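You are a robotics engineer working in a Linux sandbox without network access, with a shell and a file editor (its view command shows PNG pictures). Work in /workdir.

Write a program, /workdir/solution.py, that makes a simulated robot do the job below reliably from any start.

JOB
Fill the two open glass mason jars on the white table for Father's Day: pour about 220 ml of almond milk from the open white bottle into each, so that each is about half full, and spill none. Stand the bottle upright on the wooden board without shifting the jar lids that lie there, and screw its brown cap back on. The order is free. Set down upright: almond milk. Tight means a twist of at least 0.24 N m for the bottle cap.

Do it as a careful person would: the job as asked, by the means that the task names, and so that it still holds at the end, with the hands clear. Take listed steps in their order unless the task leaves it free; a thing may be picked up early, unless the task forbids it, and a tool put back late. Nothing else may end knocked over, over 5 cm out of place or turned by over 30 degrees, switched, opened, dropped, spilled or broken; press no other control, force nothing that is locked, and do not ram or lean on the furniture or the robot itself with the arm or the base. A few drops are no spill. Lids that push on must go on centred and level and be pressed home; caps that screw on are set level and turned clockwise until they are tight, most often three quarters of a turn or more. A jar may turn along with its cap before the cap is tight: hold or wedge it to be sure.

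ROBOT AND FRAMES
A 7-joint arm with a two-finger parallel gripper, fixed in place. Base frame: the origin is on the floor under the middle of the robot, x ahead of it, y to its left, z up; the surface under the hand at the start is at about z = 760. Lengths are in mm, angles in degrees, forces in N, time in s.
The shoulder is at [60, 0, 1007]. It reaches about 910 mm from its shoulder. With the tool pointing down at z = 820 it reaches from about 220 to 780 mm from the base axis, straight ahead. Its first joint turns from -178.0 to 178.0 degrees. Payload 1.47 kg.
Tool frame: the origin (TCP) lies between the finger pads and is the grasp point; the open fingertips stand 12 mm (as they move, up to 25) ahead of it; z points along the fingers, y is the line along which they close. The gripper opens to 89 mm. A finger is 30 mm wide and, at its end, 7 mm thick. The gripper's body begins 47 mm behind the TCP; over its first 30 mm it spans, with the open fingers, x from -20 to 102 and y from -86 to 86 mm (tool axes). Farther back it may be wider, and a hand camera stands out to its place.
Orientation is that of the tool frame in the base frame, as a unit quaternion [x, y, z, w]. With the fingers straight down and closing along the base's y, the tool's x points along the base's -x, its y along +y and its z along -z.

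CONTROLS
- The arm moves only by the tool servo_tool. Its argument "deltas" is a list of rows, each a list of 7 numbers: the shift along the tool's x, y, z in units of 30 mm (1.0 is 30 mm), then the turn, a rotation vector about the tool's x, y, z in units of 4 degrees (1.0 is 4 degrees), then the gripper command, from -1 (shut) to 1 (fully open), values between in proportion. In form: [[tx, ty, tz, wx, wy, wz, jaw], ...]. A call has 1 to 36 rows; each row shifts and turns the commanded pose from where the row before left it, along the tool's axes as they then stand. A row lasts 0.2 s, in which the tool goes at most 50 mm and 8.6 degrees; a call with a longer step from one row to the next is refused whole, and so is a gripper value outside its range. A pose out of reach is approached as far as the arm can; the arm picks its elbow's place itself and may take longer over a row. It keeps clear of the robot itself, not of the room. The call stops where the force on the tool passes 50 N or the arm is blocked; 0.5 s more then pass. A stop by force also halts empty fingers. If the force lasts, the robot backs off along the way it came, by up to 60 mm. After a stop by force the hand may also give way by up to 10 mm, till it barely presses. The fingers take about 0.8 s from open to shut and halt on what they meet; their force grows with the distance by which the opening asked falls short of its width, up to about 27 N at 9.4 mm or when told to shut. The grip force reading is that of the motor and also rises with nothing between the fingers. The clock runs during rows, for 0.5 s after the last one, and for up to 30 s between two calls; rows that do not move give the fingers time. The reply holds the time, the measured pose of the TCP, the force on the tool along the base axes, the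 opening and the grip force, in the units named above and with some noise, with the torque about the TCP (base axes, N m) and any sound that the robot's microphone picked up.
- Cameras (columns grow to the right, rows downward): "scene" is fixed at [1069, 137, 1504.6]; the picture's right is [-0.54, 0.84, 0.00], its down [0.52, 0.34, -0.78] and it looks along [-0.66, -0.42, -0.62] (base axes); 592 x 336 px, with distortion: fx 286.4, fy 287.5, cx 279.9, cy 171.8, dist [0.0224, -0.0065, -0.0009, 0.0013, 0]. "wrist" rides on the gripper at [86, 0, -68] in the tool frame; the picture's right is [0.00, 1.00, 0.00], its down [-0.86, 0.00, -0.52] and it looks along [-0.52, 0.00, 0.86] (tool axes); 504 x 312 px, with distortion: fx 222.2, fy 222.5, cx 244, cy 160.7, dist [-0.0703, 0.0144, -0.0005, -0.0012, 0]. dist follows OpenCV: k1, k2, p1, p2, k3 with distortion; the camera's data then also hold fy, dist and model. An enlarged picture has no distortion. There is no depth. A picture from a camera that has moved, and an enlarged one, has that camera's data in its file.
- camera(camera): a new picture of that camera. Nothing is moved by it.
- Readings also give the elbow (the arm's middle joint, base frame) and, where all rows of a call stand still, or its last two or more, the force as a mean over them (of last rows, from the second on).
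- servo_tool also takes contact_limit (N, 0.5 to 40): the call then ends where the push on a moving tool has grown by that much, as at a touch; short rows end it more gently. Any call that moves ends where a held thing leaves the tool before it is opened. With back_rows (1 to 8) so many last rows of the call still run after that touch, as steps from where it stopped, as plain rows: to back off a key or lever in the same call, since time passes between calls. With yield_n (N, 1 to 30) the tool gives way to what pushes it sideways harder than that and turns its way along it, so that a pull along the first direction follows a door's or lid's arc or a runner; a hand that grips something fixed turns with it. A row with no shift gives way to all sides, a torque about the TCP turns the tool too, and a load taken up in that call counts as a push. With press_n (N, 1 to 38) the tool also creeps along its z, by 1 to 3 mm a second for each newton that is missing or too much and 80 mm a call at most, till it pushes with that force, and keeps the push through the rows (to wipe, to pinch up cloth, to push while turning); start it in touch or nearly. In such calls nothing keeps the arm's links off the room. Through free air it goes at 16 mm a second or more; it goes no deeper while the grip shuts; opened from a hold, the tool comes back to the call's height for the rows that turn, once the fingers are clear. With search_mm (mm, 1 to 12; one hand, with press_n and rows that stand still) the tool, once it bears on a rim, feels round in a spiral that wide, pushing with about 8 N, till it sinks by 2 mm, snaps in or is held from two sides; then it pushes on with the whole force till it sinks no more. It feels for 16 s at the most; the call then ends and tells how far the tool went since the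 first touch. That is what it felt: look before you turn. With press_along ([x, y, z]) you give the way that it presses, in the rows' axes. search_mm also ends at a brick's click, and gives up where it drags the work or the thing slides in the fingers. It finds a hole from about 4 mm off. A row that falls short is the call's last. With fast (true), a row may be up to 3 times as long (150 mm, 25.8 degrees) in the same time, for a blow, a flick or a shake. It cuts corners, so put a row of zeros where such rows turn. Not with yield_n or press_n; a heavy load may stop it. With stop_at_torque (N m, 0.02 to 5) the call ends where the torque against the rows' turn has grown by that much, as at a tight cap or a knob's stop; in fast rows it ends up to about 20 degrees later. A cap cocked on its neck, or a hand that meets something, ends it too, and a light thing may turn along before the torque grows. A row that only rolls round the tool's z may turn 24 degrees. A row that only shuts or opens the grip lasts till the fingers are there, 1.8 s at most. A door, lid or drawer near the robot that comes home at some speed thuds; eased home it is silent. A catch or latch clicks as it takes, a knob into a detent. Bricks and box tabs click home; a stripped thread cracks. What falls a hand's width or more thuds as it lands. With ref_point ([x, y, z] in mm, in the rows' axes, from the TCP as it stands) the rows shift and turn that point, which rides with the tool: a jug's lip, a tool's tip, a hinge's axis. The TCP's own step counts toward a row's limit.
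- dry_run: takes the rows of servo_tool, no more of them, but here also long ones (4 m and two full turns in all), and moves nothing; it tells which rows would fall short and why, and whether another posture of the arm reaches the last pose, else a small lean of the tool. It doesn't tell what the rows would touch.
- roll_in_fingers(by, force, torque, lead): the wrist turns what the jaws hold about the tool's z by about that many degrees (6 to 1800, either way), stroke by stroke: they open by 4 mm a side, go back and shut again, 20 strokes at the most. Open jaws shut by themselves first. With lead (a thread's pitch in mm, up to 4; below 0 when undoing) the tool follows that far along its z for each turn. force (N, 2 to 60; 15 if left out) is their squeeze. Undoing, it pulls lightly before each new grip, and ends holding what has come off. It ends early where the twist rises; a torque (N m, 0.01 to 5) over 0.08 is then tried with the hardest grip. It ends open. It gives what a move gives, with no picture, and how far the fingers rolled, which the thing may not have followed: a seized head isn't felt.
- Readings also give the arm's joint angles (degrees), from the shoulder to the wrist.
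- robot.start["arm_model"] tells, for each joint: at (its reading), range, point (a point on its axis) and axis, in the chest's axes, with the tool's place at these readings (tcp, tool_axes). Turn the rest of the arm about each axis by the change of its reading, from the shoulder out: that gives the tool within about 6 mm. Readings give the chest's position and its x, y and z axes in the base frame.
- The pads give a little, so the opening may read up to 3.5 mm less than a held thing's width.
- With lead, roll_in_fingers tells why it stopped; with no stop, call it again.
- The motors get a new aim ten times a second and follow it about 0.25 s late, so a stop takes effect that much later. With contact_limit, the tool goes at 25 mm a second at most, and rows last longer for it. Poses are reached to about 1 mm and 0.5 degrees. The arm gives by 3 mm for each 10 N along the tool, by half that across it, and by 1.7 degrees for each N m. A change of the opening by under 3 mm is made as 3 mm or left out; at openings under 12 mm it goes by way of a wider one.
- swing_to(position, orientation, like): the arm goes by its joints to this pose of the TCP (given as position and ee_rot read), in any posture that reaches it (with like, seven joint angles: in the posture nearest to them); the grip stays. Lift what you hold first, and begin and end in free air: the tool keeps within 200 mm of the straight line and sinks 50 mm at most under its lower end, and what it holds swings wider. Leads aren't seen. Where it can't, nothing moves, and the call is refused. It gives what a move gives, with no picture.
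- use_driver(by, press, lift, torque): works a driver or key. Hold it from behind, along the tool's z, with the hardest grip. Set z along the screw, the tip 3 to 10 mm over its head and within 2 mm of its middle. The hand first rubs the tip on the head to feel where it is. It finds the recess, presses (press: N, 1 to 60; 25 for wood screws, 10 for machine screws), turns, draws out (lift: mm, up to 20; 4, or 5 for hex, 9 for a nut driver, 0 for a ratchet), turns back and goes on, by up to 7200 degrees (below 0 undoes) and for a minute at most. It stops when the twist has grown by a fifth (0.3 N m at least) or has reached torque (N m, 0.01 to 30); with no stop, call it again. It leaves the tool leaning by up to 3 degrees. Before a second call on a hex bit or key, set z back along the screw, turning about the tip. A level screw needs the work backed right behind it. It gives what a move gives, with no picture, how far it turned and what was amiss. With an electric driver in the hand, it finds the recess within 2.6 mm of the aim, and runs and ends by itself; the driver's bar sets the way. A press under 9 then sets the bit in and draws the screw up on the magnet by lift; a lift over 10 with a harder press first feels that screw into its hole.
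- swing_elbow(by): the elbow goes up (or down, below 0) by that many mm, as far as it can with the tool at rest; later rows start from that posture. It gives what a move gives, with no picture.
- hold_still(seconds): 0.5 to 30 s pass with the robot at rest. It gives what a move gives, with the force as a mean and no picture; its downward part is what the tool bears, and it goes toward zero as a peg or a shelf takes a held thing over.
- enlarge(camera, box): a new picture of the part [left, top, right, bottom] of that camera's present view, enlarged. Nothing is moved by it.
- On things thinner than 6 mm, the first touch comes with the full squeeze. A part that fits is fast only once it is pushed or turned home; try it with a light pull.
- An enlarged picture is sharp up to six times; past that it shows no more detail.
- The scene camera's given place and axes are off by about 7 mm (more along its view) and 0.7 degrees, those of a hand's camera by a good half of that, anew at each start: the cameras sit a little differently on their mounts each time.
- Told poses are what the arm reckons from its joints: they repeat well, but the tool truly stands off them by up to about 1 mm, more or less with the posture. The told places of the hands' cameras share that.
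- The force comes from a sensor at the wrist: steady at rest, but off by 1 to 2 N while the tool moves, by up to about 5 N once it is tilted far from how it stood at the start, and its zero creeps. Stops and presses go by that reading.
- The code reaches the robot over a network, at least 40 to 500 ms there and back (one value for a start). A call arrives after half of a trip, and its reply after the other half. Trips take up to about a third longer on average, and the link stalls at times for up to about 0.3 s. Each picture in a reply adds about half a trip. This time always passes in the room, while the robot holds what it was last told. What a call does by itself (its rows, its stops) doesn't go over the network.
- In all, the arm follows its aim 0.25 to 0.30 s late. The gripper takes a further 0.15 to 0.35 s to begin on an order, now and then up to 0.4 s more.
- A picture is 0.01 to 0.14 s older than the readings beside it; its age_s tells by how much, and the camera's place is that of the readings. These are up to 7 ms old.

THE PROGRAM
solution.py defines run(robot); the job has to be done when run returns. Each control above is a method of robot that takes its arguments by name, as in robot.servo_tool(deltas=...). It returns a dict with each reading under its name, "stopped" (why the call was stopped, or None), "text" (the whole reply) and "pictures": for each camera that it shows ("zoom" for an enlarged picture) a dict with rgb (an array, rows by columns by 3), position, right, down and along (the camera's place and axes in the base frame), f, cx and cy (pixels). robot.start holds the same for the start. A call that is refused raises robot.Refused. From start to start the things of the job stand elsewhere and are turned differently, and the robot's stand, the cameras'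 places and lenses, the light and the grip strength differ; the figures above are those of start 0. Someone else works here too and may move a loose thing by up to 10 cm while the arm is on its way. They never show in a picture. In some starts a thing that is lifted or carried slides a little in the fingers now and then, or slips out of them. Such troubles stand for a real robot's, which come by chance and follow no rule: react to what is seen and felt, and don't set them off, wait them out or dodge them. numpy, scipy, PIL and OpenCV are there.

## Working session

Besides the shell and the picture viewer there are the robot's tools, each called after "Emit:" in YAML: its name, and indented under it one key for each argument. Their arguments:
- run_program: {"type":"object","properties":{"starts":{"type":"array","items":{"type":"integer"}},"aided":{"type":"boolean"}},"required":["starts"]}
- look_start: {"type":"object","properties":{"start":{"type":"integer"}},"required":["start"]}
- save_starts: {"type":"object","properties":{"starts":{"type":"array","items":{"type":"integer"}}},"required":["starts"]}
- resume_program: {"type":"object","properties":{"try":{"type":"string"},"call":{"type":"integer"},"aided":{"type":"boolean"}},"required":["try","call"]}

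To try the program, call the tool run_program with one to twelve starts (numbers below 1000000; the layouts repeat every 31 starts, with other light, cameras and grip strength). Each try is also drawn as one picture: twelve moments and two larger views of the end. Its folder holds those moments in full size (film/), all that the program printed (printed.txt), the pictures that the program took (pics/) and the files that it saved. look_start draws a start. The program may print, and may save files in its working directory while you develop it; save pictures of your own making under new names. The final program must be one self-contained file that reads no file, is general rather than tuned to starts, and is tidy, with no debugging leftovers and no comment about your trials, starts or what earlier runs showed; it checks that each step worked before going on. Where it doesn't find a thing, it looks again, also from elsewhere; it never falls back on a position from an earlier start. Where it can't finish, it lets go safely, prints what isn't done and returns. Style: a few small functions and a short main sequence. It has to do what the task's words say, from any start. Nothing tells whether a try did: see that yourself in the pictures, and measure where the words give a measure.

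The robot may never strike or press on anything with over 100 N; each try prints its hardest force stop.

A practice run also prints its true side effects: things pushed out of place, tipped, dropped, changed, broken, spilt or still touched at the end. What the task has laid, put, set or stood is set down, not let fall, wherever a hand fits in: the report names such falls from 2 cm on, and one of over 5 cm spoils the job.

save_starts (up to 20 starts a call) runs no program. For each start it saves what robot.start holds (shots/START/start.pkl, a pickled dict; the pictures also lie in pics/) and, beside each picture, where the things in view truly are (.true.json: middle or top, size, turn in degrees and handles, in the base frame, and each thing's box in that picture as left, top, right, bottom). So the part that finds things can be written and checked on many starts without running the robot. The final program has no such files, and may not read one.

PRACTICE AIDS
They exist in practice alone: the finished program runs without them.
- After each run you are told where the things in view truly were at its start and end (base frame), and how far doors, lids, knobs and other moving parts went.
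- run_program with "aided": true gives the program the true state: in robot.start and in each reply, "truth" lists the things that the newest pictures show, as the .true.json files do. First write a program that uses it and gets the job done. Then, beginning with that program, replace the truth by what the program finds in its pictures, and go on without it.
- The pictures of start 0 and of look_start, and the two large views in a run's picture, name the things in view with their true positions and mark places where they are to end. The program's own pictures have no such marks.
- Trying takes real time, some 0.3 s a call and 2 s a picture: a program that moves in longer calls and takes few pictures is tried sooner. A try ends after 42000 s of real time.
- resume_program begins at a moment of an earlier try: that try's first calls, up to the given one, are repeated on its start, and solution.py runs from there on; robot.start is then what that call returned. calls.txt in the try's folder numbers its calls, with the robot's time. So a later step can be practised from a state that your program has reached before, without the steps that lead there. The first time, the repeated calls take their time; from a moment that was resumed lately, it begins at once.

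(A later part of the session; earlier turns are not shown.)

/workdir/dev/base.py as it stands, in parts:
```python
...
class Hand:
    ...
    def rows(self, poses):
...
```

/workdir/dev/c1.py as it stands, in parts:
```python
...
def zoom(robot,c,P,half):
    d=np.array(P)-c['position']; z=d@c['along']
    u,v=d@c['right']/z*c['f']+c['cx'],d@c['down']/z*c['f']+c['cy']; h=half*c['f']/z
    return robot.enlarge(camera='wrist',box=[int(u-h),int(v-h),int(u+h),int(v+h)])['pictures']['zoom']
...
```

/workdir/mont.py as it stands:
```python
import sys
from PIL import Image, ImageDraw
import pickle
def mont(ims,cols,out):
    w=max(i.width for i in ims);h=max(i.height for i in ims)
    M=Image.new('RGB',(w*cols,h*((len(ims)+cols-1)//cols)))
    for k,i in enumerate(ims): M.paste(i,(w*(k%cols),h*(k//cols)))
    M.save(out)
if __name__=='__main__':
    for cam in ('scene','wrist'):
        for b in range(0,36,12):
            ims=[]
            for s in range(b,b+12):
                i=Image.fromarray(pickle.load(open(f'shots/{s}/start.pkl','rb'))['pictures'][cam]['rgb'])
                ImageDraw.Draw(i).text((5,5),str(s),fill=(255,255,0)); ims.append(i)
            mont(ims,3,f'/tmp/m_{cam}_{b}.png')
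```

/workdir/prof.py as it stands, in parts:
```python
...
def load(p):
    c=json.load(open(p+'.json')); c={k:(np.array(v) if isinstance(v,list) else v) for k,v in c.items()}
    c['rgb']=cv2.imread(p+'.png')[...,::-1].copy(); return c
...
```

Emit:
run_program:
  starts: [0,1,2]
  aided: true

```text
start 0: the program ran to its end; ended at 31 s after 25 calls; force stops 0; side effects: none; picture: runs/009_start0/film.png
truly, at the start (base frame, mm): original almond milk bottle middle [154.0, -590.0, 871.0], turned 49.0 degrees; mason jar middle [334.0, -551.0, 821.0], turned -38.0 degrees; mason jar middle [483.0, -440.0, 821.0], turned -173.0 degrees; backing board top [728.0, -177.0, 793.0], turned -135.0 degrees; bottle cap middle [85.0, -438.0, 768.0], turned -135.0 degrees
truly, at the end (base frame, mm): original almond milk bottle middle [154.0, -590.0, 871.0], turned 49.0 degrees; mason jar middle [334.0, -551.0, 821.0], turned -38.0 degrees; mason jar middle [483.0, -440.0, 821.0], turned -173.0 degrees; backing board top [728.0, -177.0, 793.0], turned -135.0 degrees; bottle cap middle [85.0, -438.0, 768.0], turned -135.0 degrees
truly, parts that move: clippers handle turns from 0 (shut) to 20 (open) degrees: 20 at the start, 20 to 20 on the way, 20 at the end; drill chuck turns from 0 (shut) to 360 (open) degrees: -0 at the start, -0 to -0 on the way, -0 at the end; drill speed switch slides from 0 (shut) to 9 (open) mm: 0 at the start, 0 to 0 on the way, 0 at the end; kitchen scale tare button slides from 0 (shut) to 2 (open) mm: -0 at the start, -0 to -0 on the way, -0 at the end
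survey 6.8 ('original almond milk bottle', (154.0, -590.0, 871.0))
survey 6.8 ('mason jar', (334.0, -551.0, 821.0))
survey 6.8 ('mason jar', (483.0, -440.0, 821.0))
survey 6.8 ('bottle cap', (85.0, -438.0, 768.0))

start 1: the program ran to its end; ended at 28 s after 25 calls; force stops 0; side effects: none; picture: runs/009_start1/film.png
truly, at the start (base frame, mm): original almond milk bottle middle [448.0, -292.0, 871.0], turned -50.0 degrees; mason jar middle [448.0, -158.0, 821.0], turned -100.0 degrees; mason jar middle [454.0, 8.0, 821.0], turned 7.0 degrees; backing board top [590.0, 390.0, 793.0], turned -90.0 degrees
truly, at the end (base frame, mm): original almond milk bottle middle [448.0, -292.0, 871.0], turned -50.0 degrees; mason jar middle [448.0, -158.0, 821.0], turned -100.0 degrees; mason jar middle [454.0, 8.0, 821.0], turned 7.0 degrees; backing board top [590.0, 390.0, 793.0], turned -90.0 degrees; bottle cap middle [320.0, -250.0, 768.0], turned -90.0 degrees
truly, parts that move: clippers handle turns from 0 (shut) to 20 (open) degrees: 20 at the start, 20 to 20 on the way, 20 at the end; kitchen scale tare button slides from 0 (shut) to 2 (open) mm: -0 at the start, -0 to -0 on the way, -0 at the end
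survey 7.0 ('original almond milk bottle', (448.0, -292.0, 871.0))
survey 7.0 ('mason jar', (448.0, -158.0, 821.0))
survey 7.0 ('mason jar', (454.0, 8.0, 821.0))
survey 9.3 ('bottle cap', (320.0, -250.0, 768.0))

start 2: the program ran to its end; ended at 35 s after 25 calls; force stops 0; side effects: none; picture: runs/009_start2/film.png
truly, at the start (base frame, mm): original almond milk bottle middle [607.0, -450.0, 871.0], turned 92.0 degrees; mason jar middle [641.0, -189.0, 821.0], turned -15.0 degrees; mason jar middle [592.0, -63.0, 821.0], turned 97.0 degrees; backing board top [690.0, 340.0, 793.0], turned -90.0 degrees
truly, at the end (base frame, mm): original almond milk bottle middle [607.0, -450.0, 871.0], turned 92.0 degrees; mason jar middle [641.0, -189.0, 821.0], turned -15.0 degrees; mason jar middle [592.0, -63.0, 821.0], turned 97.0 degrees; backing board top [690.0, 340.0, 793.0], turned -90.0 degrees; bottle cap middle [420.0, -300.0, 768.0], turned -90.0 degrees
truly, parts that move: clippers handle turns from 0 (shut) to 20 (open) degrees: 20 at the start, 20 to 20 on the way, 20 at the end
survey 7.5 ('original almond milk bottle', (607.0, -450.0, 871.0))
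survey 7.5 ('mason jar', (641.0, -189.0, 821.0))
survey 7.5 ('mason jar', (592.0, -63.0, 821.0))
survey 13.0 ('bottle cap', (420.0, -300.0, 768.0))
```

```bash
cd /workdir; ls runs/*_start2; python3 -c "
import pickle,glob
from mont import mont
from PIL import Image
o=pickle.load(open(glob.glob('runs/*_start2/look.pkl')[0],'rb'))
mont([Image.fromarray(x['pic']['rgb']) for x in o[:6]]+[Image.fromarray(x['zoom']['rgb']) for x in o[6:]],4,'/tmp/a.png')"
```

```text
calls.txt
film
film.png
look.pkl
pics
printed.txt
solution.py
```

View /tmp/a.png

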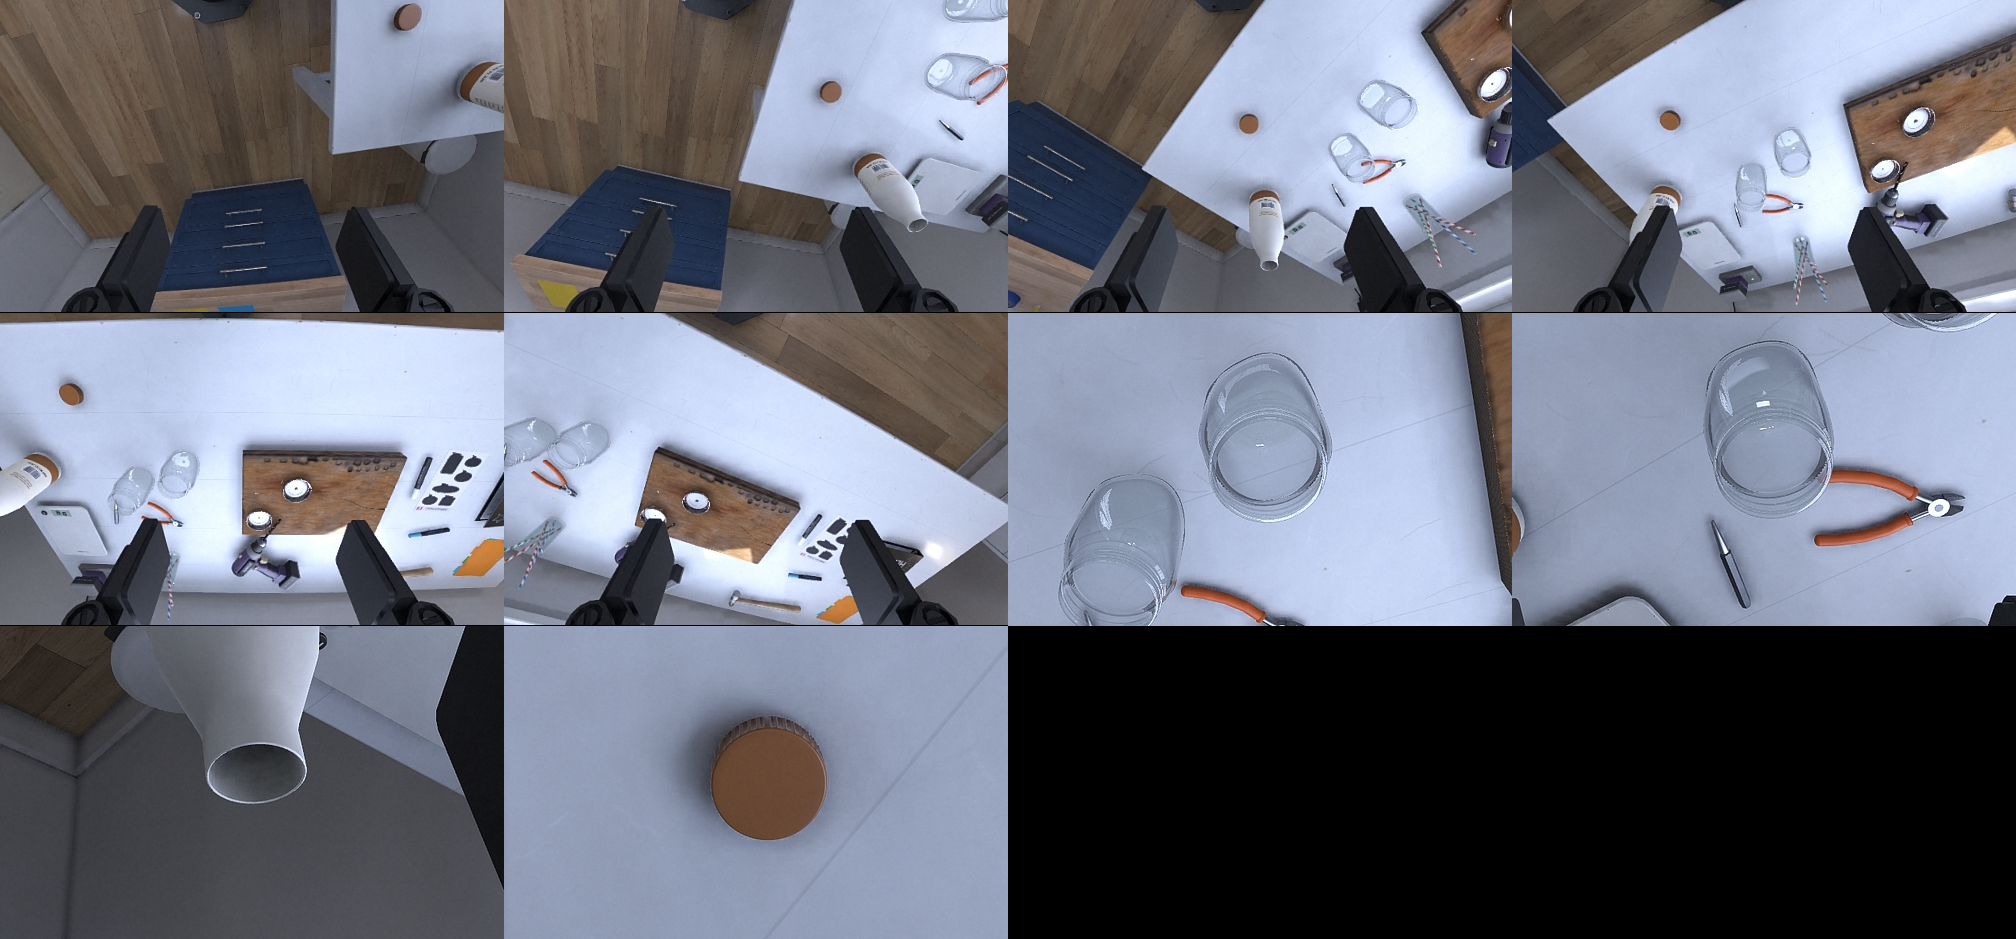

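```bash
cd /workdir/dev; sed -i 's/; print(tag,H.reply\[.time_s.\],k)//' c1.py; cat base.py c1.py > ../solution.py; grep -n "seen.append" c1.py
```

```text
18:                if k not in seen: seen.append(k)
```

Emit:
run_program:
  starts: [3,4,5,6,7,8,9,10,11,12,13,14]
  aided: true

```text
start 3: the program ran to its end; ended at 30 s after 25 calls; force stops 0; side effects: none; picture: runs/010_start3/film.png
truly, at the start (base frame, mm): original almond milk bottle middle [478.0, -267.0, 871.0], turned -157.0 degrees; mason jar middle [579.0, -149.0, 821.0], turned -21.0 degrees; mason jar middle [456.0, 18.0, 821.0], turned 103.0 degrees; backing board top [590.0, 390.0, 793.0], turned -90.0 degrees
truly, at the end (base frame, mm): original almond milk bottle middle [478.0, -267.0, 871.0], turned -157.0 degrees; mason jar middle [579.0, -149.0, 821.0], turned -21.0 degrees; mason jar middle [456.0, 18.0, 821.0], turned 103.0 degrees; backing board top [590.0, 390.0, 793.0], turned -90.0 degrees; bottle cap middle [320.0, -250.0, 768.0], turned -90.0 degrees
truly, parts that move: clippers handle turns from 0 (shut) to 20 (open) degrees: 20 at the start, 20 to 20 on the way, 20 at the end; kitchen scale tare button slides from 0 (shut) to 2 (open) mm: -0 at the start, -0 to -0 on the way, -0 at the end

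start 4: the program ran to its end; ended at 31 s after 25 calls; force stops 0; side effects: none; picture: runs/010_start4/film.png
truly, at the start (base frame, mm): original almond milk bottle middle [493.0, -108.0, 871.0], turned 8.0 degrees; mason jar middle [589.0, 24.0, 821.0], turned 124.0 degrees; mason jar middle [448.0, 41.0, 821.0], turned 91.0 degrees; backing board top [590.0, 440.0, 793.0], turned -90.0 degrees
truly, at the end (base frame, mm): original almond milk bottle middle [493.0, -108.0, 871.0], turned 8.0 degrees; mason jar middle [589.0, 24.0, 821.0], turned 124.0 degrees; mason jar middle [448.0, 41.0, 821.0], turned 91.0 degrees; backing board top [590.0, 440.0, 793.0], turned -90.0 degrees; bottle cap middle [320.0, -200.0, 768.0], turned -90.0 degrees
truly, parts that move: clippers handle turns from 0 (shut) to 20 (open) degrees: 20 at the start, 20 to 20 on the way, 20 at the end; drill chuck turns from 0 (shut) to 360 (open) degrees: -0 at the start, -0 to -0 on the way, -0 at the end

start 5: the program ran to its end; ended at 32 s after 25 calls; force stops 0; side effects: none; picture: runs/010_start5/film.png
truly, at the start (base frame, mm): original almond milk bottle middle [487.0, -303.0, 871.0], turned 83.0 degrees; mason jar middle [576.0, -64.0, 821.0], turned -11.0 degrees; mason jar middle [494.0, -186.0, 821.0], turned 151.0 degrees; backing board top [590.0, 390.0, 793.0], turned -90.0 degrees
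truly, at the end (base frame, mm): original almond milk bottle middle [487.0, -303.0, 871.0], turned 83.0 degrees; mason jar middle [576.0, -64.0, 821.0], turned -11.0 degrees; mason jar middle [494.0, -186.0, 821.0], turned 151.0 degrees; backing board top [590.0, 390.0, 793.0], turned -90.0 degrees; bottle cap middle [320.0, -250.0, 768.0], turned -90.0 degrees
truly, parts that move: clippers handle turns from 0 (shut) to 20 (open) degrees: 20 at the start, 20 to 20 on the way, 20 at the end; kitchen scale tare button slides from 0 (shut) to 2 (open) mm: -0 at the start, -0 to -0 on the way, -0 at the end

start 6: the program crashed; ended at 31 s after 25 calls; force stops 0; side effects: none; picture: runs/010_start6/film.png
truly, at the start (base frame, mm): original almond milk bottle middle [132.0, -743.0, 871.0], turned -30.0 degrees; mason jar middle [262.0, -438.0, 821.0], turned -154.0 degrees; mason jar middle [380.0, -363.0, 821.0], turned -31.0 degrees; backing board top [764.0, -141.0, 793.0], turned -135.0 degrees; bottle cap middle [120.0, -403.0, 768.0], turned -135.0 degrees
truly, at the end (base frame, mm): original almond milk bottle middle [132.0, -743.0, 871.0], turned -30.0 degrees; mason jar middle [262.0, -438.0, 821.0], turned -154.0 degrees; mason jar middle [380.0, -363.0, 821.0], turned -31.0 degrees; backing board top [764.0, -141.0, 793.0], turned -135.0 degrees; bottle cap middle [120.0, -403.0, 768.0], turned -135.0 degrees; kitchen scale tare button middle [208.0, -802.0, 779.0], slid to -0.0 (shut 0.0, open 2.0); centre punch middle [367.0, -646.0, 765.0], turned -60.0 degrees
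truly, parts that move: clippers handle turns from 0 (shut) to 20 (open) degrees: 20 at the start, 20 to 20 on the way, 20 at the end; kitchen scale tare button slides from 0 (shut) to 2 (open) mm: -0 at the start, -0 to -0 on the way, -0 at the end
Traceback (most recent call last):
  File "solution.py", line 140, in run
    H.move(down_at(bearing(c),np.clip(r-40,300,540),1080,-165),speed=200); shot(n,[*c[:2],top],{882:85,777:60,982:55}[top])
                                                                           ~~~~^^^^^^^^^^^^^^^^^^^^^^^^^^^^^^^^^^^^^^^^^^^^
  File "solution.py", line 129, in shot
    if P is not None: out[-1]['zoom']=zoom(robot,c,P,half)
                                      ~~~~^^^^^^^^^^^^^^^^
  File "solution.py", line 123, in zoom
    return robot.enlarge(camera='wrist',box=[int(u-h),int(v-h),int(u+h),int(v+h)])['pictures']['zoom']
           ~~~~~~~~~~~~~^^^^^^^^^^^^^^^^^^^^^^^^^^^^^^^^^^^^^^^^^^^^^^^^^^^^^^^^^^
Refused: 325 is not a number from 0 to 312

start 7: the program ran to its end; ended at 43 s after 25 calls; force stops 0; side effects: none; picture: runs/010_start7/film.png
truly, at the start (base frame, mm): original almond milk bottle middle [124.0, -606.0, 871.0], turned -71.0 degrees; mason jar middle [288.0, -564.0, 821.0], turned -121.0 degrees; mason jar middle [435.0, -398.0, 821.0], turned 4.0 degrees; backing board top [728.0, -177.0, 793.0], turned -135.0 degrees; screw band middle [619.0, -230.0, 801.0], turned -74.0 degrees; drilled jar lid middle [619.0, -230.0, 796.0], turned -74.0 degrees
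truly, at the end (base frame, mm): original almond milk bottle middle [124.0, -606.0, 871.0], turned -71.0 degrees; mason jar middle [288.0, -564.0, 821.0], turned -121.0 degrees; mason jar middle [435.0, -398.0, 821.0], turned 4.0 degrees; backing board top [728.0, -177.0, 793.0], turned -135.0 degrees; bottle cap middle [85.0, -438.0, 768.0], turned -135.0 degrees
truly, parts that move: clippers handle turns from 0 (shut) to 20 (open) degrees: 20 at the start, 20 to 20 on the way, 20 at the end; drill chuck turns from 0 (shut) to 360 (open) degrees: -0 at the start, -0 to -0 on the way, -0 at the end; drill speed switch slides from 0 (shut) to 9 (open) mm: 0 at the start, 0 to 0 on the way, 0 at the end; kitchen scale tare button slides from 0 (shut) to 2 (open) mm: -0 at the start, -0 to -0 on the way, -0 at the end

start 8: the program ran to its end; ended at 34 s after 25 calls; force stops 0; side effects: none; picture: runs/010_start8/film.png
truly, at the start (base frame, mm): original almond milk bottle middle [446.0, -375.0, 871.0], turned -119.0 degrees; mason jar middle [575.0, -55.0, 821.0], turned 11.0 degrees; mason jar middle [527.0, 78.0, 821.0], turned -21.0 degrees; backing board top [590.0, 440.0, 793.0], turned -90.0 degrees; bottle cap middle [320.0, -200.0, 768.0], turned -90.0 degrees
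truly, at the end (base frame, mm): original almond milk bottle middle [446.0, -375.0, 871.0], turned -119.0 degrees; mason jar middle [575.0, -55.0, 821.0], turned 11.0 degrees; mason jar middle [527.0, 78.0, 821.0], turned -21.0 degrees; backing board top [590.0, 440.0, 793.0], turned -90.0 degrees; bottle cap middle [320.0, -200.0, 768.0], turned -90.0 degrees; kitchen scale tare button middle [664.0, -420.0, 779.0], slid to -0.0 (shut 0.0, open 2.0); centre punch middle [666.0, -198.0, 765.0], turned -15.0 degrees
truly, parts that move: clippers handle turns from 0 (shut) to 20 (open) degrees: 20 at the start, 20 to 20 on the way, 20 at the end; drill chuck turns from 0 (shut) to 360 (open) degrees: -0 at the start, -0 to -0 on the way, -0 at the end; drill speed switch slides from 0 (shut) to 9 (open) mm: 0 at the start, 0 to 0 on the way, 0 at the end; kitchen scale tare button slides from 0 (shut) to 2 (open) mm: -0 at the start, -0 to -0 on the way, -0 at the end

start 9: the program ran to its end; ended at 33 s after 25 calls; force stops 0; side effects: none; picture: runs/010_start9/film.png
truly, at the start (base frame, mm): original almond milk bottle middle [57.0, -666.0, 871.0], turned -127.0 degrees; mason jar middle [306.0, -394.0, 821.0], turned -172.0 degrees; mason jar middle [496.0, -468.0, 821.0], turned 150.0 degrees; backing board top [728.0, -177.0, 793.0], turned -135.0 degrees; bottle cap middle [85.0, -438.0, 768.0], turned -135.0 degrees; clippers handle middle [433.0, -575.0, 765.0], turned to 20.0 degrees (shut 0.0, open 20.0)
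truly, at the end (base frame, mm): original almond milk bottle middle [57.0, -666.0, 871.0], turned -127.0 degrees; mason jar middle [306.0, -394.0, 821.0], turned -172.0 degrees; mason jar middle [496.0, -468.0, 821.0], turned 150.0 degrees; bottle cap middle [85.0, -438.0, 768.0], turned -135.0 degrees; kitchen scale tare button middle [173.0, -837.0, 779.0], slid to -0.0 (shut 0.0, open 2.0); centre punch middle [332.0, -682.0, 765.0], turned -60.0 degrees
truly, parts that move: clippers handle turns from 0 (shut) to 20 (open) degrees: 20 at the start, 20 to 20 on the way, 20 at the end; drill chuck turns from 0 (shut) to 360 (open) degrees: -0 at the start, -0 to -0 on the way, -0 at the end; drill speed switch slides from 0 (shut) to 9 (open) mm: 0 at the start, 0 to 0 on the way, 0 at the end; kitchen scale tare button slides from 0 (shut) to 2 (open) mm: -0 at the start, -0 to -0 on the way, -0 at the end

start 10: the program crashed; ended at 45 s after 25 calls; force stops 0; side effects: none; picture: runs/010_start10/film.png
truly, at the start (base frame, mm): original almond milk bottle middle [92.0, -778.0, 871.0], turned 124.0 degrees; mason jar middle [345.0, -560.0, 821.0], turned 152.0 degrees; mason jar middle [489.0, -455.0, 821.0], turned -167.0 degrees; backing board top [728.0, -177.0, 793.0], turned -135.0 degrees
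truly, at the end (base frame, mm): original almond milk bottle middle [92.0, -778.0, 871.0], turned 124.0 degrees; mason jar middle [345.0, -560.0, 821.0], turned 152.0 degrees; mason jar middle [489.0, -455.0, 821.0], turned -167.0 degrees; backing board top [728.0, -177.0, 793.0], turned -135.0 degrees; bottle cap middle [85.0, -438.0, 768.0], turned -135.0 degrees; centre punch middle [332.0, -682.0, 765.0], turned -60.0 degrees; kitchen scale tare button middle [173.0, -837.0, 779.0], slid to -0.0 (shut 0.0, open 2.0)
truly, parts that move: clippers handle turns from 0 (shut) to 20 (open) degrees: 20 at the start, 20 to 20 on the way, 20 at the end; drill chuck turns from 0 (shut) to 360 (open) degrees: -0 at the start, -0 to -0 on the way, -0 at the end; drill speed switch slides from 0 (shut) to 9 (open) mm: 0 at the start, 0 to 0 on the way, 0 at the end; kitchen scale tare button slides from 0 (shut) to 2 (open) mm: -0 at the start, -0 to -0 on the way, -0 at the end
Traceback (most recent call last):
  File "solution.py", line 140, in run
    H.move(down_at(bearing(c),np.clip(r-40,300,540),1080,-165),speed=200); shot(n,[*c[:2],top],{882:85,777:60,982:55}[top])
                                                                           ~~~~^^^^^^^^^^^^^^^^^^^^^^^^^^^^^^^^^^^^^^^^^^^^
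  File "solution.py", line 129, in shot
    if P is not None: out[-1]['zoom']=zoom(robot,c,P,half)
                                      ~~~~^^^^^^^^^^^^^^^^
  File "solution.py", line 123, in zoom
    return robot.enlarge(camera='wrist',box=[int(u-h),int(v-h),int(u+h),int(v+h)])['pictures']['zoom']
           ~~~~~~~~~~~~~^^^^^^^^^^^^^^^^^^^^^^^^^^^^^^^^^^^^^^^^^^^^^^^^^^^^^^^^^^
Refused: 335 is not a number from 0 to 312

start 11: the program crashed; ended at 36 s after 25 calls; force stops 0; side effects: none; picture: runs/010_start11/film.png
truly, at the start (base frame, mm): original almond milk bottle middle [79.0, -721.0, 871.0], turned -145.0 degrees; mason jar middle [286.0, -440.0, 821.0], turned 9.0 degrees; mason jar middle [374.0, -330.0, 821.0], turned -148.0 degrees; backing board top [764.0, -141.0, 793.0], turned -135.0 degrees
truly, at the end (base frame, mm): original almond milk bottle middle [79.0, -721.0, 871.0], turned -145.0 degrees; mason jar middle [286.0, -440.0, 821.0], turned 9.0 degrees; mason jar middle [374.0, -330.0, 821.0], turned -148.0 degrees; bottle cap middle [120.0, -403.0, 768.0], turned -135.0 degrees; kitchen scale tare button middle [208.0, -802.0, 779.0], slid to -0.0 (shut 0.0, open 2.0); centre punch middle [367.0, -646.0, 765.0], turned -60.0 degrees
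truly, parts that move: clippers handle turns from 0 (shut) to 20 (open) degrees: 20 at the start, 20 to 20 on the way, 20 at the end; kitchen scale tare button slides from 0 (shut) to 2 (open) mm: -0 at the start, -0 to -0 on the way, -0 at the end
Traceback (most recent call last):
  File "solution.py", line 140, in run
    H.move(down_at(bearing(c),np.clip(r-40,300,540),1080,-165),speed=200); shot(n,[*c[:2],top],{882:85,777:60,982:55}[top])
                                                                           ~~~~^^^^^^^^^^^^^^^^^^^^^^^^^^^^^^^^^^^^^^^^^^^^
  File "solution.py", line 129, in shot
    if P is not None: out[-1]['zoom']=zoom(robot,c,P,half)
                                      ~~~~^^^^^^^^^^^^^^^^
  File "solution.py", line 123, in zoom
    return robot.enlarge(camera='wrist',box=[int(u-h),int(v-h),int(u+h),int(v+h)])['pictures']['zoom']
           ~~~~~~~~~~~~~^^^^^^^^^^^^^^^^^^^^^^^^^^^^^^^^^^^^^^^^^^^^^^^^^^^^^^^^^^
Refused: 316 is not a number from 0 to 312

start 12: the program ran to its end; ended at 36 s after 25 calls; force stops 0; side effects: none; picture: runs/010_start12/film.png
truly, at the start (base frame, mm): original almond milk bottle middle [192.0, -619.0, 871.0], turned -168.0 degrees; mason jar middle [530.0, -440.0, 821.0], turned -144.0 degrees; mason jar middle [460.0, -362.0, 821.0], turned -133.0 degrees; backing board top [764.0, -141.0, 793.0], turned -135.0 degrees
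truly, at the end (base frame, mm): original almond milk bottle middle [192.0, -619.0, 871.0], turned -168.0 degrees; mason jar middle [530.0, -440.0, 821.0], turned -144.0 degrees; mason jar middle [460.0, -362.0, 821.0], turned -133.0 degrees; backing board top [764.0, -141.0, 793.0], turned -135.0 degrees; bottle cap middle [120.0, -403.0, 768.0], turned -135.0 degrees
truly, parts that move: clippers handle turns from 0 (shut) to 20 (open) degrees: 20 at the start, 20 to 20 on the way, 20 at the end; drill chuck turns from 0 (shut) to 360 (open) degrees: -0 at the start, -0 to -0 on the way, -0 at the end; drill speed switch slides from 0 (shut) to 9 (open) mm: 0 at the start, 0 to 0 on the way, 0 at the end; kitchen scale tare button slides from 0 (shut) to 2 (open) mm: -0 at the start, -0 to -0 on the way, -0 at the end

start 13: the program ran to its end; ended at 34 s after 25 calls; force stops 0; side effects: none; picture: runs/010_start13/film.png
truly, at the start (base frame, mm): original almond milk bottle middle [179.0, -677.0, 871.0], turned 156.0 degrees; mason jar middle [381.0, -572.0, 821.0], turned -25.0 degrees; mason jar middle [453.0, -431.0, 821.0], turned -12.0 degrees; backing board top [764.0, -212.0, 793.0], turned -135.0 degrees; bottle cap middle [120.0, -474.0, 768.0], turned -135.0 degrees
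truly, at the end (base frame, mm): original almond milk bottle middle [179.0, -677.0, 871.0], turned 156.0 degrees; mason jar middle [381.0, -572.0, 821.0], turned -25.0 degrees; mason jar middle [453.0, -431.0, 821.0], turned -12.0 degrees; backing board top [764.0, -212.0, 793.0], turned -135.0 degrees; bottle cap middle [120.0, -474.0, 768.0], turned -135.0 degrees
truly, parts that move: clippers handle turns from 0 (shut) to 20 (open) degrees: 20 at the start, 20 to 20 on the way, 20 at the end; drill chuck turns from 0 (shut) to 360 (open) degrees: -0 at the start, -0 to -0 on the way, -0 at the end

start 14: the program ran to its end; ended at 30 s after 25 calls; force stops 0; side effects: none; picture: runs/010_start14/film.png
truly, at the start (base frame, mm): original almond milk bottle middle [453.0, -436.0, 871.0], turned -177.0 degrees; mason jar middle [581.0, -156.0, 821.0], turned 178.0 degrees; mason jar middle [560.0, 29.0, 821.0], turned 126.0 degrees; backing board top [590.0, 390.0, 793.0], turned -90.0 degrees; screw band middle [550.0, 275.0, 801.0], turned -29.0 degrees; drilled jar lid middle [550.0, 275.0, 796.0], turned -29.0 degrees; screw band middle [653.0, 183.0, 801.0], turned -15.0 degrees; pilot-holed jar lid middle [653.0, 183.0, 796.0], turned -15.0 degrees
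truly, at the end (base frame, mm): original almond milk bottle middle [453.0, -436.0, 871.0], turned -177.0 degrees; mason jar middle [581.0, -156.0, 821.0], turned 178.0 degrees; mason jar middle [560.0, 29.0, 821.0], turned 126.0 degrees; backing board top [590.0, 390.0, 793.0], turned -90.0 degrees; bottle cap middle [320.0, -250.0, 768.0], turned -90.0 degrees; kitchen scale tare button middle [664.0, -470.0, 779.0], slid to -0.0 (shut 0.0, open 2.0); centre punch middle [666.0, -248.0, 765.0], turned -15.0 degrees
truly, parts that move: clippers handle turns from 0 (shut) to 20 (open) degrees: 20 at the start, 20 to 20 on the way, 20 at the end; drill chuck turns from 0 (shut) to 360 (open) degrees: -0 at the start, -0 to -0 on the way, -0 at the end; drill speed switch slides from 0 (shut) to 9 (open) mm: 0 at the start, 0 to 0 on the way, 0 at the end; kitchen scale tare button slides from 0 (shut) to 2 (open) mm: -0 at the start, -0 to -0 on the way, -0 at the end
```

Emit:
run_program:
  starts: [15,17,18,19,22,23,24,25,26,27,30]
  aided: true

```text
start 15: the program ran to its end; ended at 31 s after 25 calls; force stops 0; side effects: none; picture: runs/011_start15/film.png
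truly, at the start (base frame, mm): original almond milk bottle middle [111.0, -623.0, 871.0], turned 26.0 degrees; mason jar middle [231.0, -515.0, 821.0], turned 163.0 degrees; mason jar middle [335.0, -366.0, 821.0], turned 21.0 degrees; backing board top [728.0, -177.0, 793.0], turned -135.0 degrees
truly, at the end (base frame, mm): original almond milk bottle middle [111.0, -623.0, 871.0], turned 26.0 degrees; mason jar middle [231.0, -515.0, 821.0], turned 163.0 degrees; mason jar middle [335.0, -366.0, 821.0], turned 21.0 degrees; backing board top [728.0, -177.0, 793.0], turned -135.0 degrees; bottle cap middle [85.0, -438.0, 768.0], turned -135.0 degrees
truly, parts that move: clippers handle turns from 0 (shut) to 20 (open) degrees: 20 at the start, 20 to 20 on the way, 20 at the end; kitchen scale tare button slides from 0 (shut) to 2 (open) mm: -0 at the start, -0 to -0 on the way, -0 at the end

start 17: the program ran to its end; ended at 42 s after 25 calls; force stops 0; side effects: none; picture: runs/011_start17/film.png
truly, at the start (base frame, mm): original almond milk bottle middle [56.0, -699.0, 871.0], turned 145.0 degrees; mason jar middle [209.0, -630.0, 821.0], turned 79.0 degrees; mason jar middle [310.0, -467.0, 821.0], turned -126.0 degrees; backing board top [693.0, -212.0, 793.0], turned -135.0 degrees; bottle cap middle [50.0, -474.0, 768.0], turned -135.0 degrees
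truly, at the end (base frame, mm): original almond milk bottle middle [56.0, -699.0, 871.0], turned 145.0 degrees; mason jar middle [209.0, -630.0, 821.0], turned 79.0 degrees; mason jar middle [310.0, -467.0, 821.0], turned -126.0 degrees; backing board top [693.0, -212.0, 793.0], turned -135.0 degrees; bottle cap middle [50.0, -474.0, 768.0], turned -135.0 degrees
truly, parts that move: clippers handle turns from 0 (shut) to 20 (open) degrees: 20 at the start, 20 to 20 on the way, 20 at the end

start 18: the program ran to its end; ended at 39 s after 25 calls; force stops 0; side effects: none; picture: runs/011_start18/film.png
truly, at the start (base frame, mm): original almond milk bottle middle [47.0, -706.0, 871.0], turned -134.0 degrees; mason jar middle [244.0, -569.0, 821.0], turned 72.0 degrees; mason jar middle [281.0, -450.0, 821.0], turned -38.0 degrees; backing board top [693.0, -212.0, 793.0], turned -135.0 degrees
truly, at the end (base frame, mm): original almond milk bottle middle [47.0, -706.0, 871.0], turned -134.0 degrees; mason jar middle [244.0, -569.0, 821.0], turned 72.0 degrees; mason jar middle [281.0, -450.0, 821.0], turned -38.0 degrees; backing board top [693.0, -212.0, 793.0], turned -135.0 degrees; bottle cap middle [50.0, -474.0, 768.0], turned -135.0 degrees
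truly, parts that move: clippers handle turns from 0 (shut) to 20 (open) degrees: 20 at the start, 20 to 20 on the way, 20 at the end

start 19: the program crashed; ended at 33 s after 25 calls; force stops 0; side effects: none; picture: runs/011_start19/film.png
truly, at the start (base frame, mm): original almond milk bottle middle [89.0, -723.0, 871.0], turned -125.0 degrees; mason jar middle [189.0, -629.0, 821.0], turned 99.0 degrees; mason jar middle [373.0, -440.0, 821.0], turned 44.0 degrees; backing board top [764.0, -212.0, 793.0], turned -135.0 degrees; bottle cap middle [120.0, -474.0, 768.0], turned -135.0 degrees
truly, at the end (base frame, mm): original almond milk bottle middle [89.0, -723.0, 871.0], turned -125.0 degrees; mason jar middle [189.0, -629.0, 821.0], turned 99.0 degrees; mason jar middle [373.0, -440.0, 821.0], turned 44.0 degrees; bottle cap middle [120.0, -474.0, 768.0], turned -135.0 degrees
truly, parts that move: clippers handle turns from 0 (shut) to 20 (open) degrees: 20 at the start, 20 to 20 on the way, 20 at the end
Traceback (most recent call last):
  File "solution.py", line 140, in run
    H.move(down_at(bearing(c),np.clip(r-40,300,540),1080,-165),speed=200); shot(n,[*c[:2],top],{882:85,777:60,982:55}[top])
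                                                                           ~~~~^^^^^^^^^^^^^^^^^^^^^^^^^^^^^^^^^^^^^^^^^^^^
  File "solution.py", line 129, in shot
    if P is not None: out[-1]['zoom']=zoom(robot,c,P,half)
                                      ~~~~^^^^^^^^^^^^^^^^
  File "solution.py", line 123, in zoom
    return robot.enlarge(camera='wrist',box=[int(u-h),int(v-h),int(u+h),int(v+h)])['pictures']['zoom']
           ~~~~~~~~~~~~~^^^^^^^^^^^^^^^^^^^^^^^^^^^^^^^^^^^^^^^^^^^^^^^^^^^^^^^^^^
Refused: 316 is not a number from 0 to 312

start 22: the program crashed; ended at 31 s after 22 calls; force stops 0; side effects: none; picture: runs/011_start22/film.png
truly, at the start (base frame, mm): original almond milk bottle middle [64.0, -740.0, 871.0], turned -131.0 degrees; mason jar middle [197.0, -583.0, 821.0], turned 138.0 degrees; mason jar middle [431.0, -503.0, 821.0], turned -168.0 degrees; backing board top [728.0, -247.0, 793.0], turned -135.0 degrees; bottle cap middle [85.0, -509.0, 768.0], turned -135.0 degrees
truly, at the end (base frame, mm): original almond milk bottle middle [64.0, -740.0, 871.0], turned -131.0 degrees; mason jar middle [197.0, -583.0, 821.0], turned 138.0 degrees; mason jar middle [431.0, -503.0, 821.0], turned -168.0 degrees; backing board top [728.0, -247.0, 793.0], turned -135.0 degrees; bottle cap middle [85.0, -509.0, 768.0], turned -135.0 degrees
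truly, parts that move: clippers handle turns from 0 (shut) to 20 (open) degrees: 20 at the start, 20 to 20 on the way, 20 at the end; drill chuck turns from 0 (shut) to 360 (open) degrees: -0 at the start, -0 to -0 on the way, -0 at the end
Traceback (most recent call last):
  File "solution.py", line 140, in run
    H.move(down_at(bearing(c),np.clip(r-40,300,540),1080,-165),speed=200); shot(n,[*c[:2],top],{882:85,777:60,982:55}[top])
                                                                           ~~~~^^^^^^^^^^^^^^^^^^^^^^^^^^^^^^^^^^^^^^^^^^^^
  File "solution.py", line 129, in shot
    if P is not None: out[-1]['zoom']=zoom(robot,c,P,half)
                                      ~~~~^^^^^^^^^^^^^^^^
  File "solution.py", line 123, in zoom
    return robot.enlarge(camera='wrist',box=[int(u-h),int(v-h),int(u+h),int(v+h)])['pictures']['zoom']
           ~~~~~~~~~~~~~^^^^^^^^^^^^^^^^^^^^^^^^^^^^^^^^^^^^^^^^^^^^^^^^^^^^^^^^^^
Refused: 324 is not a number from 0 to 312

start 23: the program ran to its end; ended at 32 s after 25 calls; force stops 0; side effects: none; picture: runs/011_start23/film.png
truly, at the start (base frame, mm): original almond milk bottle middle [539.0, -407.0, 871.0], turned -124.0 degrees; mason jar middle [431.0, -185.0, 821.0], turned -10.0 degrees; mason jar middle [540.0, -81.0, 821.0], turned -95.0 degrees; backing board top [590.0, 340.0, 793.0], turned -90.0 degrees
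truly, at the end (base frame, mm): original almond milk bottle middle [539.0, -407.0, 871.0], turned -124.0 degrees; mason jar middle [431.0, -185.0, 821.0], turned -10.0 degrees; mason jar middle [540.0, -81.0, 821.0], turned -95.0 degrees; backing board top [590.0, 340.0, 793.0], turned -90.0 degrees; bottle cap middle [320.0, -300.0, 768.0], turned -90.0 degrees
truly, parts that move: clippers handle turns from 0 (shut) to 20 (open) degrees: 20 at the start, 20 to 20 on the way, 20 at the end; drill chuck turns from 0 (shut) to 360 (open) degrees: -0 at the start, -0 to -0 on the way, -0 at the end

start 24: the program crashed; ended at 33 s after 22 calls; force stops 0; side effects: none; picture: runs/011_start24/film.png
truly, at the start (base frame, mm): original almond milk bottle middle [115.0, -776.0, 871.0], turned 31.0 degrees; mason jar middle [429.0, -559.0, 821.0], turned -110.0 degrees; mason jar middle [301.0, -597.0, 821.0], turned 47.0 degrees; backing board top [728.0, -247.0, 793.0], turned -135.0 degrees; bottle cap middle [85.0, -509.0, 768.0], turned -135.0 degrees
truly, at the end (base frame, mm): original almond milk bottle middle [115.0, -776.0, 871.0], turned 31.0 degrees; mason jar middle [429.0, -559.0, 821.0], turned -110.0 degrees; mason jar middle [301.0, -597.0, 821.0], turned 47.0 degrees; backing board top [728.0, -247.0, 793.0], turned -135.0 degrees; bottle cap middle [85.0, -509.0, 768.0], turned -135.0 degrees
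truly, parts that move: clippers handle turns from 0 (shut) to 20 (open) degrees: 20 at the start, 20 to 20 on the way, 20 at the end; drill chuck turns from 0 (shut) to 360 (open) degrees: -0 at the start, -0 to -0 on the way, -0 at the end
Traceback (most recent call last):
  File "solution.py", line 140, in run
    H.move(down_at(bearing(c),np.clip(r-40,300,540),1080,-165),speed=200); shot(n,[*c[:2],top],{882:85,777:60,982:55}[top])
                                                                           ~~~~^^^^^^^^^^^^^^^^^^^^^^^^^^^^^^^^^^^^^^^^^^^^
  File "solution.py", line 129, in shot
    if P is not None: out[-1]['zoom']=zoom(robot,c,P,half)
                                      ~~~~^^^^^^^^^^^^^^^^
  File "solution.py", line 123, in zoom
    return robot.enlarge(camera='wrist',box=[int(u-h),int(v-h),int(u+h),int(v+h)])['pictures']['zoom']
           ~~~~~~~~~~~~~^^^^^^^^^^^^^^^^^^^^^^^^^^^^^^^^^^^^^^^^^^^^^^^^^^^^^^^^^^
Refused: 335 is not a number from 0 to 312

start 25: the program ran to its end; ended at 31 s after 25 calls; force stops 0; side effects: none; picture: runs/011_start25/film.png
truly, at the start (base frame, mm): original almond milk bottle middle [477.0, -559.0, 871.0], turned 103.0 degrees; mason jar middle [480.0, -256.0, 821.0], turned -179.0 degrees; mason jar middle [500.0, -102.0, 821.0], turned 157.0 degrees; backing board top [590.0, 340.0, 793.0], turned -90.0 degrees; bottle cap middle [320.0, -300.0, 768.0], turned -90.0 degrees
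truly, at the end (base frame, mm): original almond milk bottle middle [477.0, -559.0, 871.0], turned 103.0 degrees; mason jar middle [480.0, -256.0, 821.0], turned -179.0 degrees; mason jar middle [500.0, -102.0, 821.0], turned 157.0 degrees; backing board top [590.0, 340.0, 793.0], turned -90.0 degrees; bottle cap middle [320.0, -300.0, 768.0], turned -90.0 degrees; kitchen scale tare button middle [664.0, -520.0, 779.0], slid to -0.0 (shut 0.0, open 2.0)
truly, parts that move: clippers handle turns from 0 (shut) to 20 (open) degrees: 20 at the start, 20 to 20 on the way, 20 at the end; kitchen scale tare button slides from 0 (shut) to 2 (open) mm: -0 at the start, -0 to -0 on the way, -0 at the end

start 26: the program ran to its end; ended at 31 s after 25 calls; force stops 0; side effects: none; picture: runs/011_start26/film.png
truly, at the start (base frame, mm): original almond milk bottle middle [437.0, -514.0, 871.0], turned -122.0 degrees; mason jar middle [631.0, -34.0, 821.0], turned -8.0 degrees; mason jar middle [544.0, -265.0, 821.0], turned -3.0 degrees; backing board top [590.0, 340.0, 793.0], turned -90.0 degrees
truly, at the end (base frame, mm): original almond milk bottle middle [437.0, -514.0, 871.0], turned -122.0 degrees; mason jar middle [544.0, -265.0, 821.0], turned -3.0 degrees; backing board top [590.0, 340.0, 793.0], turned -90.0 degrees; bottle cap middle [320.0, -300.0, 768.0], turned -90.0 degrees; kitchen scale tare button middle [664.0, -520.0, 779.0], slid to -0.0 (shut 0.0, open 2.0)
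truly, parts that move: clippers handle turns from 0 (shut) to 20 (open) degrees: 20 at the start, 20 to 20 on the way, 20 at the end; drill chuck turns from 0 (shut) to 360 (open) degrees: -0 at the start, -0 to -0 on the way, -0 at the end; drill speed switch slides from 0 (shut) to 9 (open) mm: 0 at the start, 0 to 0 on the way, 0 at the end; kitchen scale tare button slides from 0 (shut) to 2 (open) mm: -0 at the start, -0 to -0 on the way, -0 at the end

start 27: the program ran to its end; ended at 32 s after 25 calls; force stops 0; side effects: none; picture: runs/011_start27/film.png
truly, at the start (base frame, mm): original almond milk bottle middle [481.0, -446.0, 871.0], turned 75.0 degrees; mason jar middle [531.0, -96.0, 821.0], turned 168.0 degrees; mason jar middle [432.0, -207.0, 821.0], turned -67.0 degrees; backing board top [590.0, 390.0, 793.0], turned -90.0 degrees
truly, at the end (base frame, mm): original almond milk bottle middle [481.0, -446.0, 871.0], turned 75.0 degrees; mason jar middle [531.0, -96.0, 821.0], turned 168.0 degrees; mason jar middle [432.0, -207.0, 821.0], turned -67.0 degrees; backing board top [590.0, 390.0, 793.0], turned -90.0 degrees; bottle cap middle [320.0, -250.0, 768.0], turned -90.0 degrees; kitchen scale tare button middle [664.0, -470.0, 779.0], slid to -0.0 (shut 0.0, open 2.0); centre punch middle [666.0, -248.0, 765.0], turned -15.0 degrees; kitchen scale middle [750.0, -415.0, 769.0], turned -90.0 degrees
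truly, parts that move: clippers handle turns from 0 (shut) to 20 (open) degrees: 20 at the start, 20 to 20 on the way, 20 at the end; kitchen scale tare button slides from 0 (shut) to 2 (open) mm: -0 at the start, -0 to -0 on the way, -0 at the end

start 30: the program crashed; ended at 34 s after 25 calls; force stops 0; side effects: none; picture: runs/011_start30/film.png
truly, at the start (base frame, mm): original almond milk bottle middle [42.0, -750.0, 871.0], turned 22.0 degrees; mason jar middle [282.0, -480.0, 821.0], turned -141.0 degrees; mason jar middle [493.0, -457.0, 821.0], turned 154.0 degrees; backing board top [728.0, -177.0, 793.0], turned -135.0 degrees; screw band middle [619.0, -230.0, 801.0], turned -74.0 degrees; drilled jar lid middle [619.0, -230.0, 796.0], turned -74.0 degrees; screw band middle [627.0, -368.0, 801.0], turned -60.0 degrees; pilot-holed jar lid middle [627.0, -368.0, 796.0], turned -60.0 degrees; clippers handle middle [433.0, -575.0, 765.0], turned to 20.0 degrees (shut 0.0, open 20.0)
truly, at the end (base frame, mm): original almond milk bottle middle [42.0, -750.0, 871.0], turned 22.0 degrees; mason jar middle [282.0, -480.0, 821.0], turned -141.0 degrees; mason jar middle [493.0, -457.0, 821.0], turned 154.0 degrees; backing board top [728.0, -177.0, 793.0], turned -135.0 degrees; bottle cap middle [85.0, -438.0, 768.0], turned -135.0 degrees; kitchen scale tare button middle [173.0, -837.0, 779.0], slid to -0.0 (shut 0.0, open 2.0)
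truly, parts that move: clippers handle turns from 0 (shut) to 20 (open) degrees: 20 at the start, 20 to 20 on the way, 20 at the end; drill chuck turns from 0 (shut) to 360 (open) degrees: -0 at the start, -0 to -0 on the way, -0 at the end; drill speed switch slides from 0 (shut) to 9 (open) mm: 0 at the start, 0 to 0 on the way, 0 at the end; kitchen scale tare button slides from 0 (shut) to 2 (open) mm: -0 at the start, -0 to -0 on the way, -0 at the end
Traceback (most recent call last):
  File "solution.py", line 140, in run
    H.move(down_at(bearing(c),np.clip(r-40,300,540),1080,-165),speed=200); shot(n,[*c[:2],top],{882:85,777:60,982:55}[top])
                                                                           ~~~~^^^^^^^^^^^^^^^^^^^^^^^^^^^^^^^^^^^^^^^^^^^^
  File "solution.py", line 129, in shot
    if P is not None: out[-1]['zoom']=zoom(robot,c,P,half)
                                      ~~~~^^^^^^^^^^^^^^^^
  File "solution.py", line 123, in zoom
    return robot.enlarge(camera='wrist',box=[int(u-h),int(v-h),int(u+h),int(v+h)])['pictures']['zoom']
           ~~~~~~~~~~~~~^^^^^^^^^^^^^^^^^^^^^^^^^^^^^^^^^^^^^^^^^^^^^^^^^^^^^^^^^^
Refused: 324 is not a number from 0 to 312
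```

```bash
cd /workdir/dev; cat > data.py <<'E'
import glob,json,re,numpy as np,cv2
def load(p):
    p=p[:-4]; c=json.load(open(p+'.json')); c={k:(np.array(v) if isinstance(v,list) else v) for k,v in c.items()}
    c['rgb']=cv2.imread(p+'.png')[...,::-1].copy(); return c
def truth(s):
    t=json.load(open(f'/workdir/shots/{s%31}/pics/000_scene.true.json'))['things']
    b=[o for o in t if 'board' in o['name']][0]; a=np.radians(b['yaw']+90); R=np.array([[np.cos(a),-np.sin(a)],[np.sin(a),np.cos(a)]])
    return dict(bottle=np.array([o['centre'][:2] for o in t if 'milk' in o['name']][0]),jars=[np.array(o['centre'][:2]) for o in t if 'mason' in o['name']],board=np.array(b['top'][:2]),cap=b['top'][:2]+R@[-270,-640])
def sets():
    for d in sorted(glob.glob('/workdir/runs/009_*')+glob.glob('/workdir/runs/01[01]_*')):
        s=int(d.split('start')[1]); f=sorted(glob.glob(d+'/pics/*wrist.png'))[1:]
        yield s,[load(x) for x in f[:6]],[load(x) for x in sorted(glob.glob(d+'/pics/*zoom.png'))],truth(s)
E
cat > t1.py <<'E'
from data import *
S=list(sets()); rows=[]
for s,sv,z,t in S[:4]:
    g=np.array([p['rgb'].mean(2) for p in sv]); m=g.max(0)
    a=np.clip(m[170:,30:480]*1.3,0,255).astype(np.uint8); rows.append(cv2.resize(a,None,fx=1.6,fy=1.6,interpolation=cv2.INTER_CUBIC))
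top=np.vstack([np.hstack(rows[:2]),np.hstack(rows[2:])])
ims=[]
for s,sv,z,t in S[2:6]:
    c=z[0]; j=max(t['jars'],key=lambda p:np.arctan2(p[1],p[0]-60))
    u,v=np.meshgrid(np.arange(-45,45,.25),np.arange(-45,45,.25)); P=np.stack([j[0]+v,j[1]+u,0*u+882],-1)-c['position']; w=P@c['along']
    ims.append(cv2.remap(c['rgb'][...,1],(P@c['right']/w*c['f']+c['cx']).astype('f4'),(P@c['down']/w*c['f']+c['cy']).astype('f4'),cv2.INTER_CUBIC))
cv2.imwrite('/tmp/a.png',np.vstack([top,np.clip((np.hstack(ims)-60.)*1.7,0,255).astype(np.uint8)]))
E
python3 t1.py
```

```text
(no output)
```

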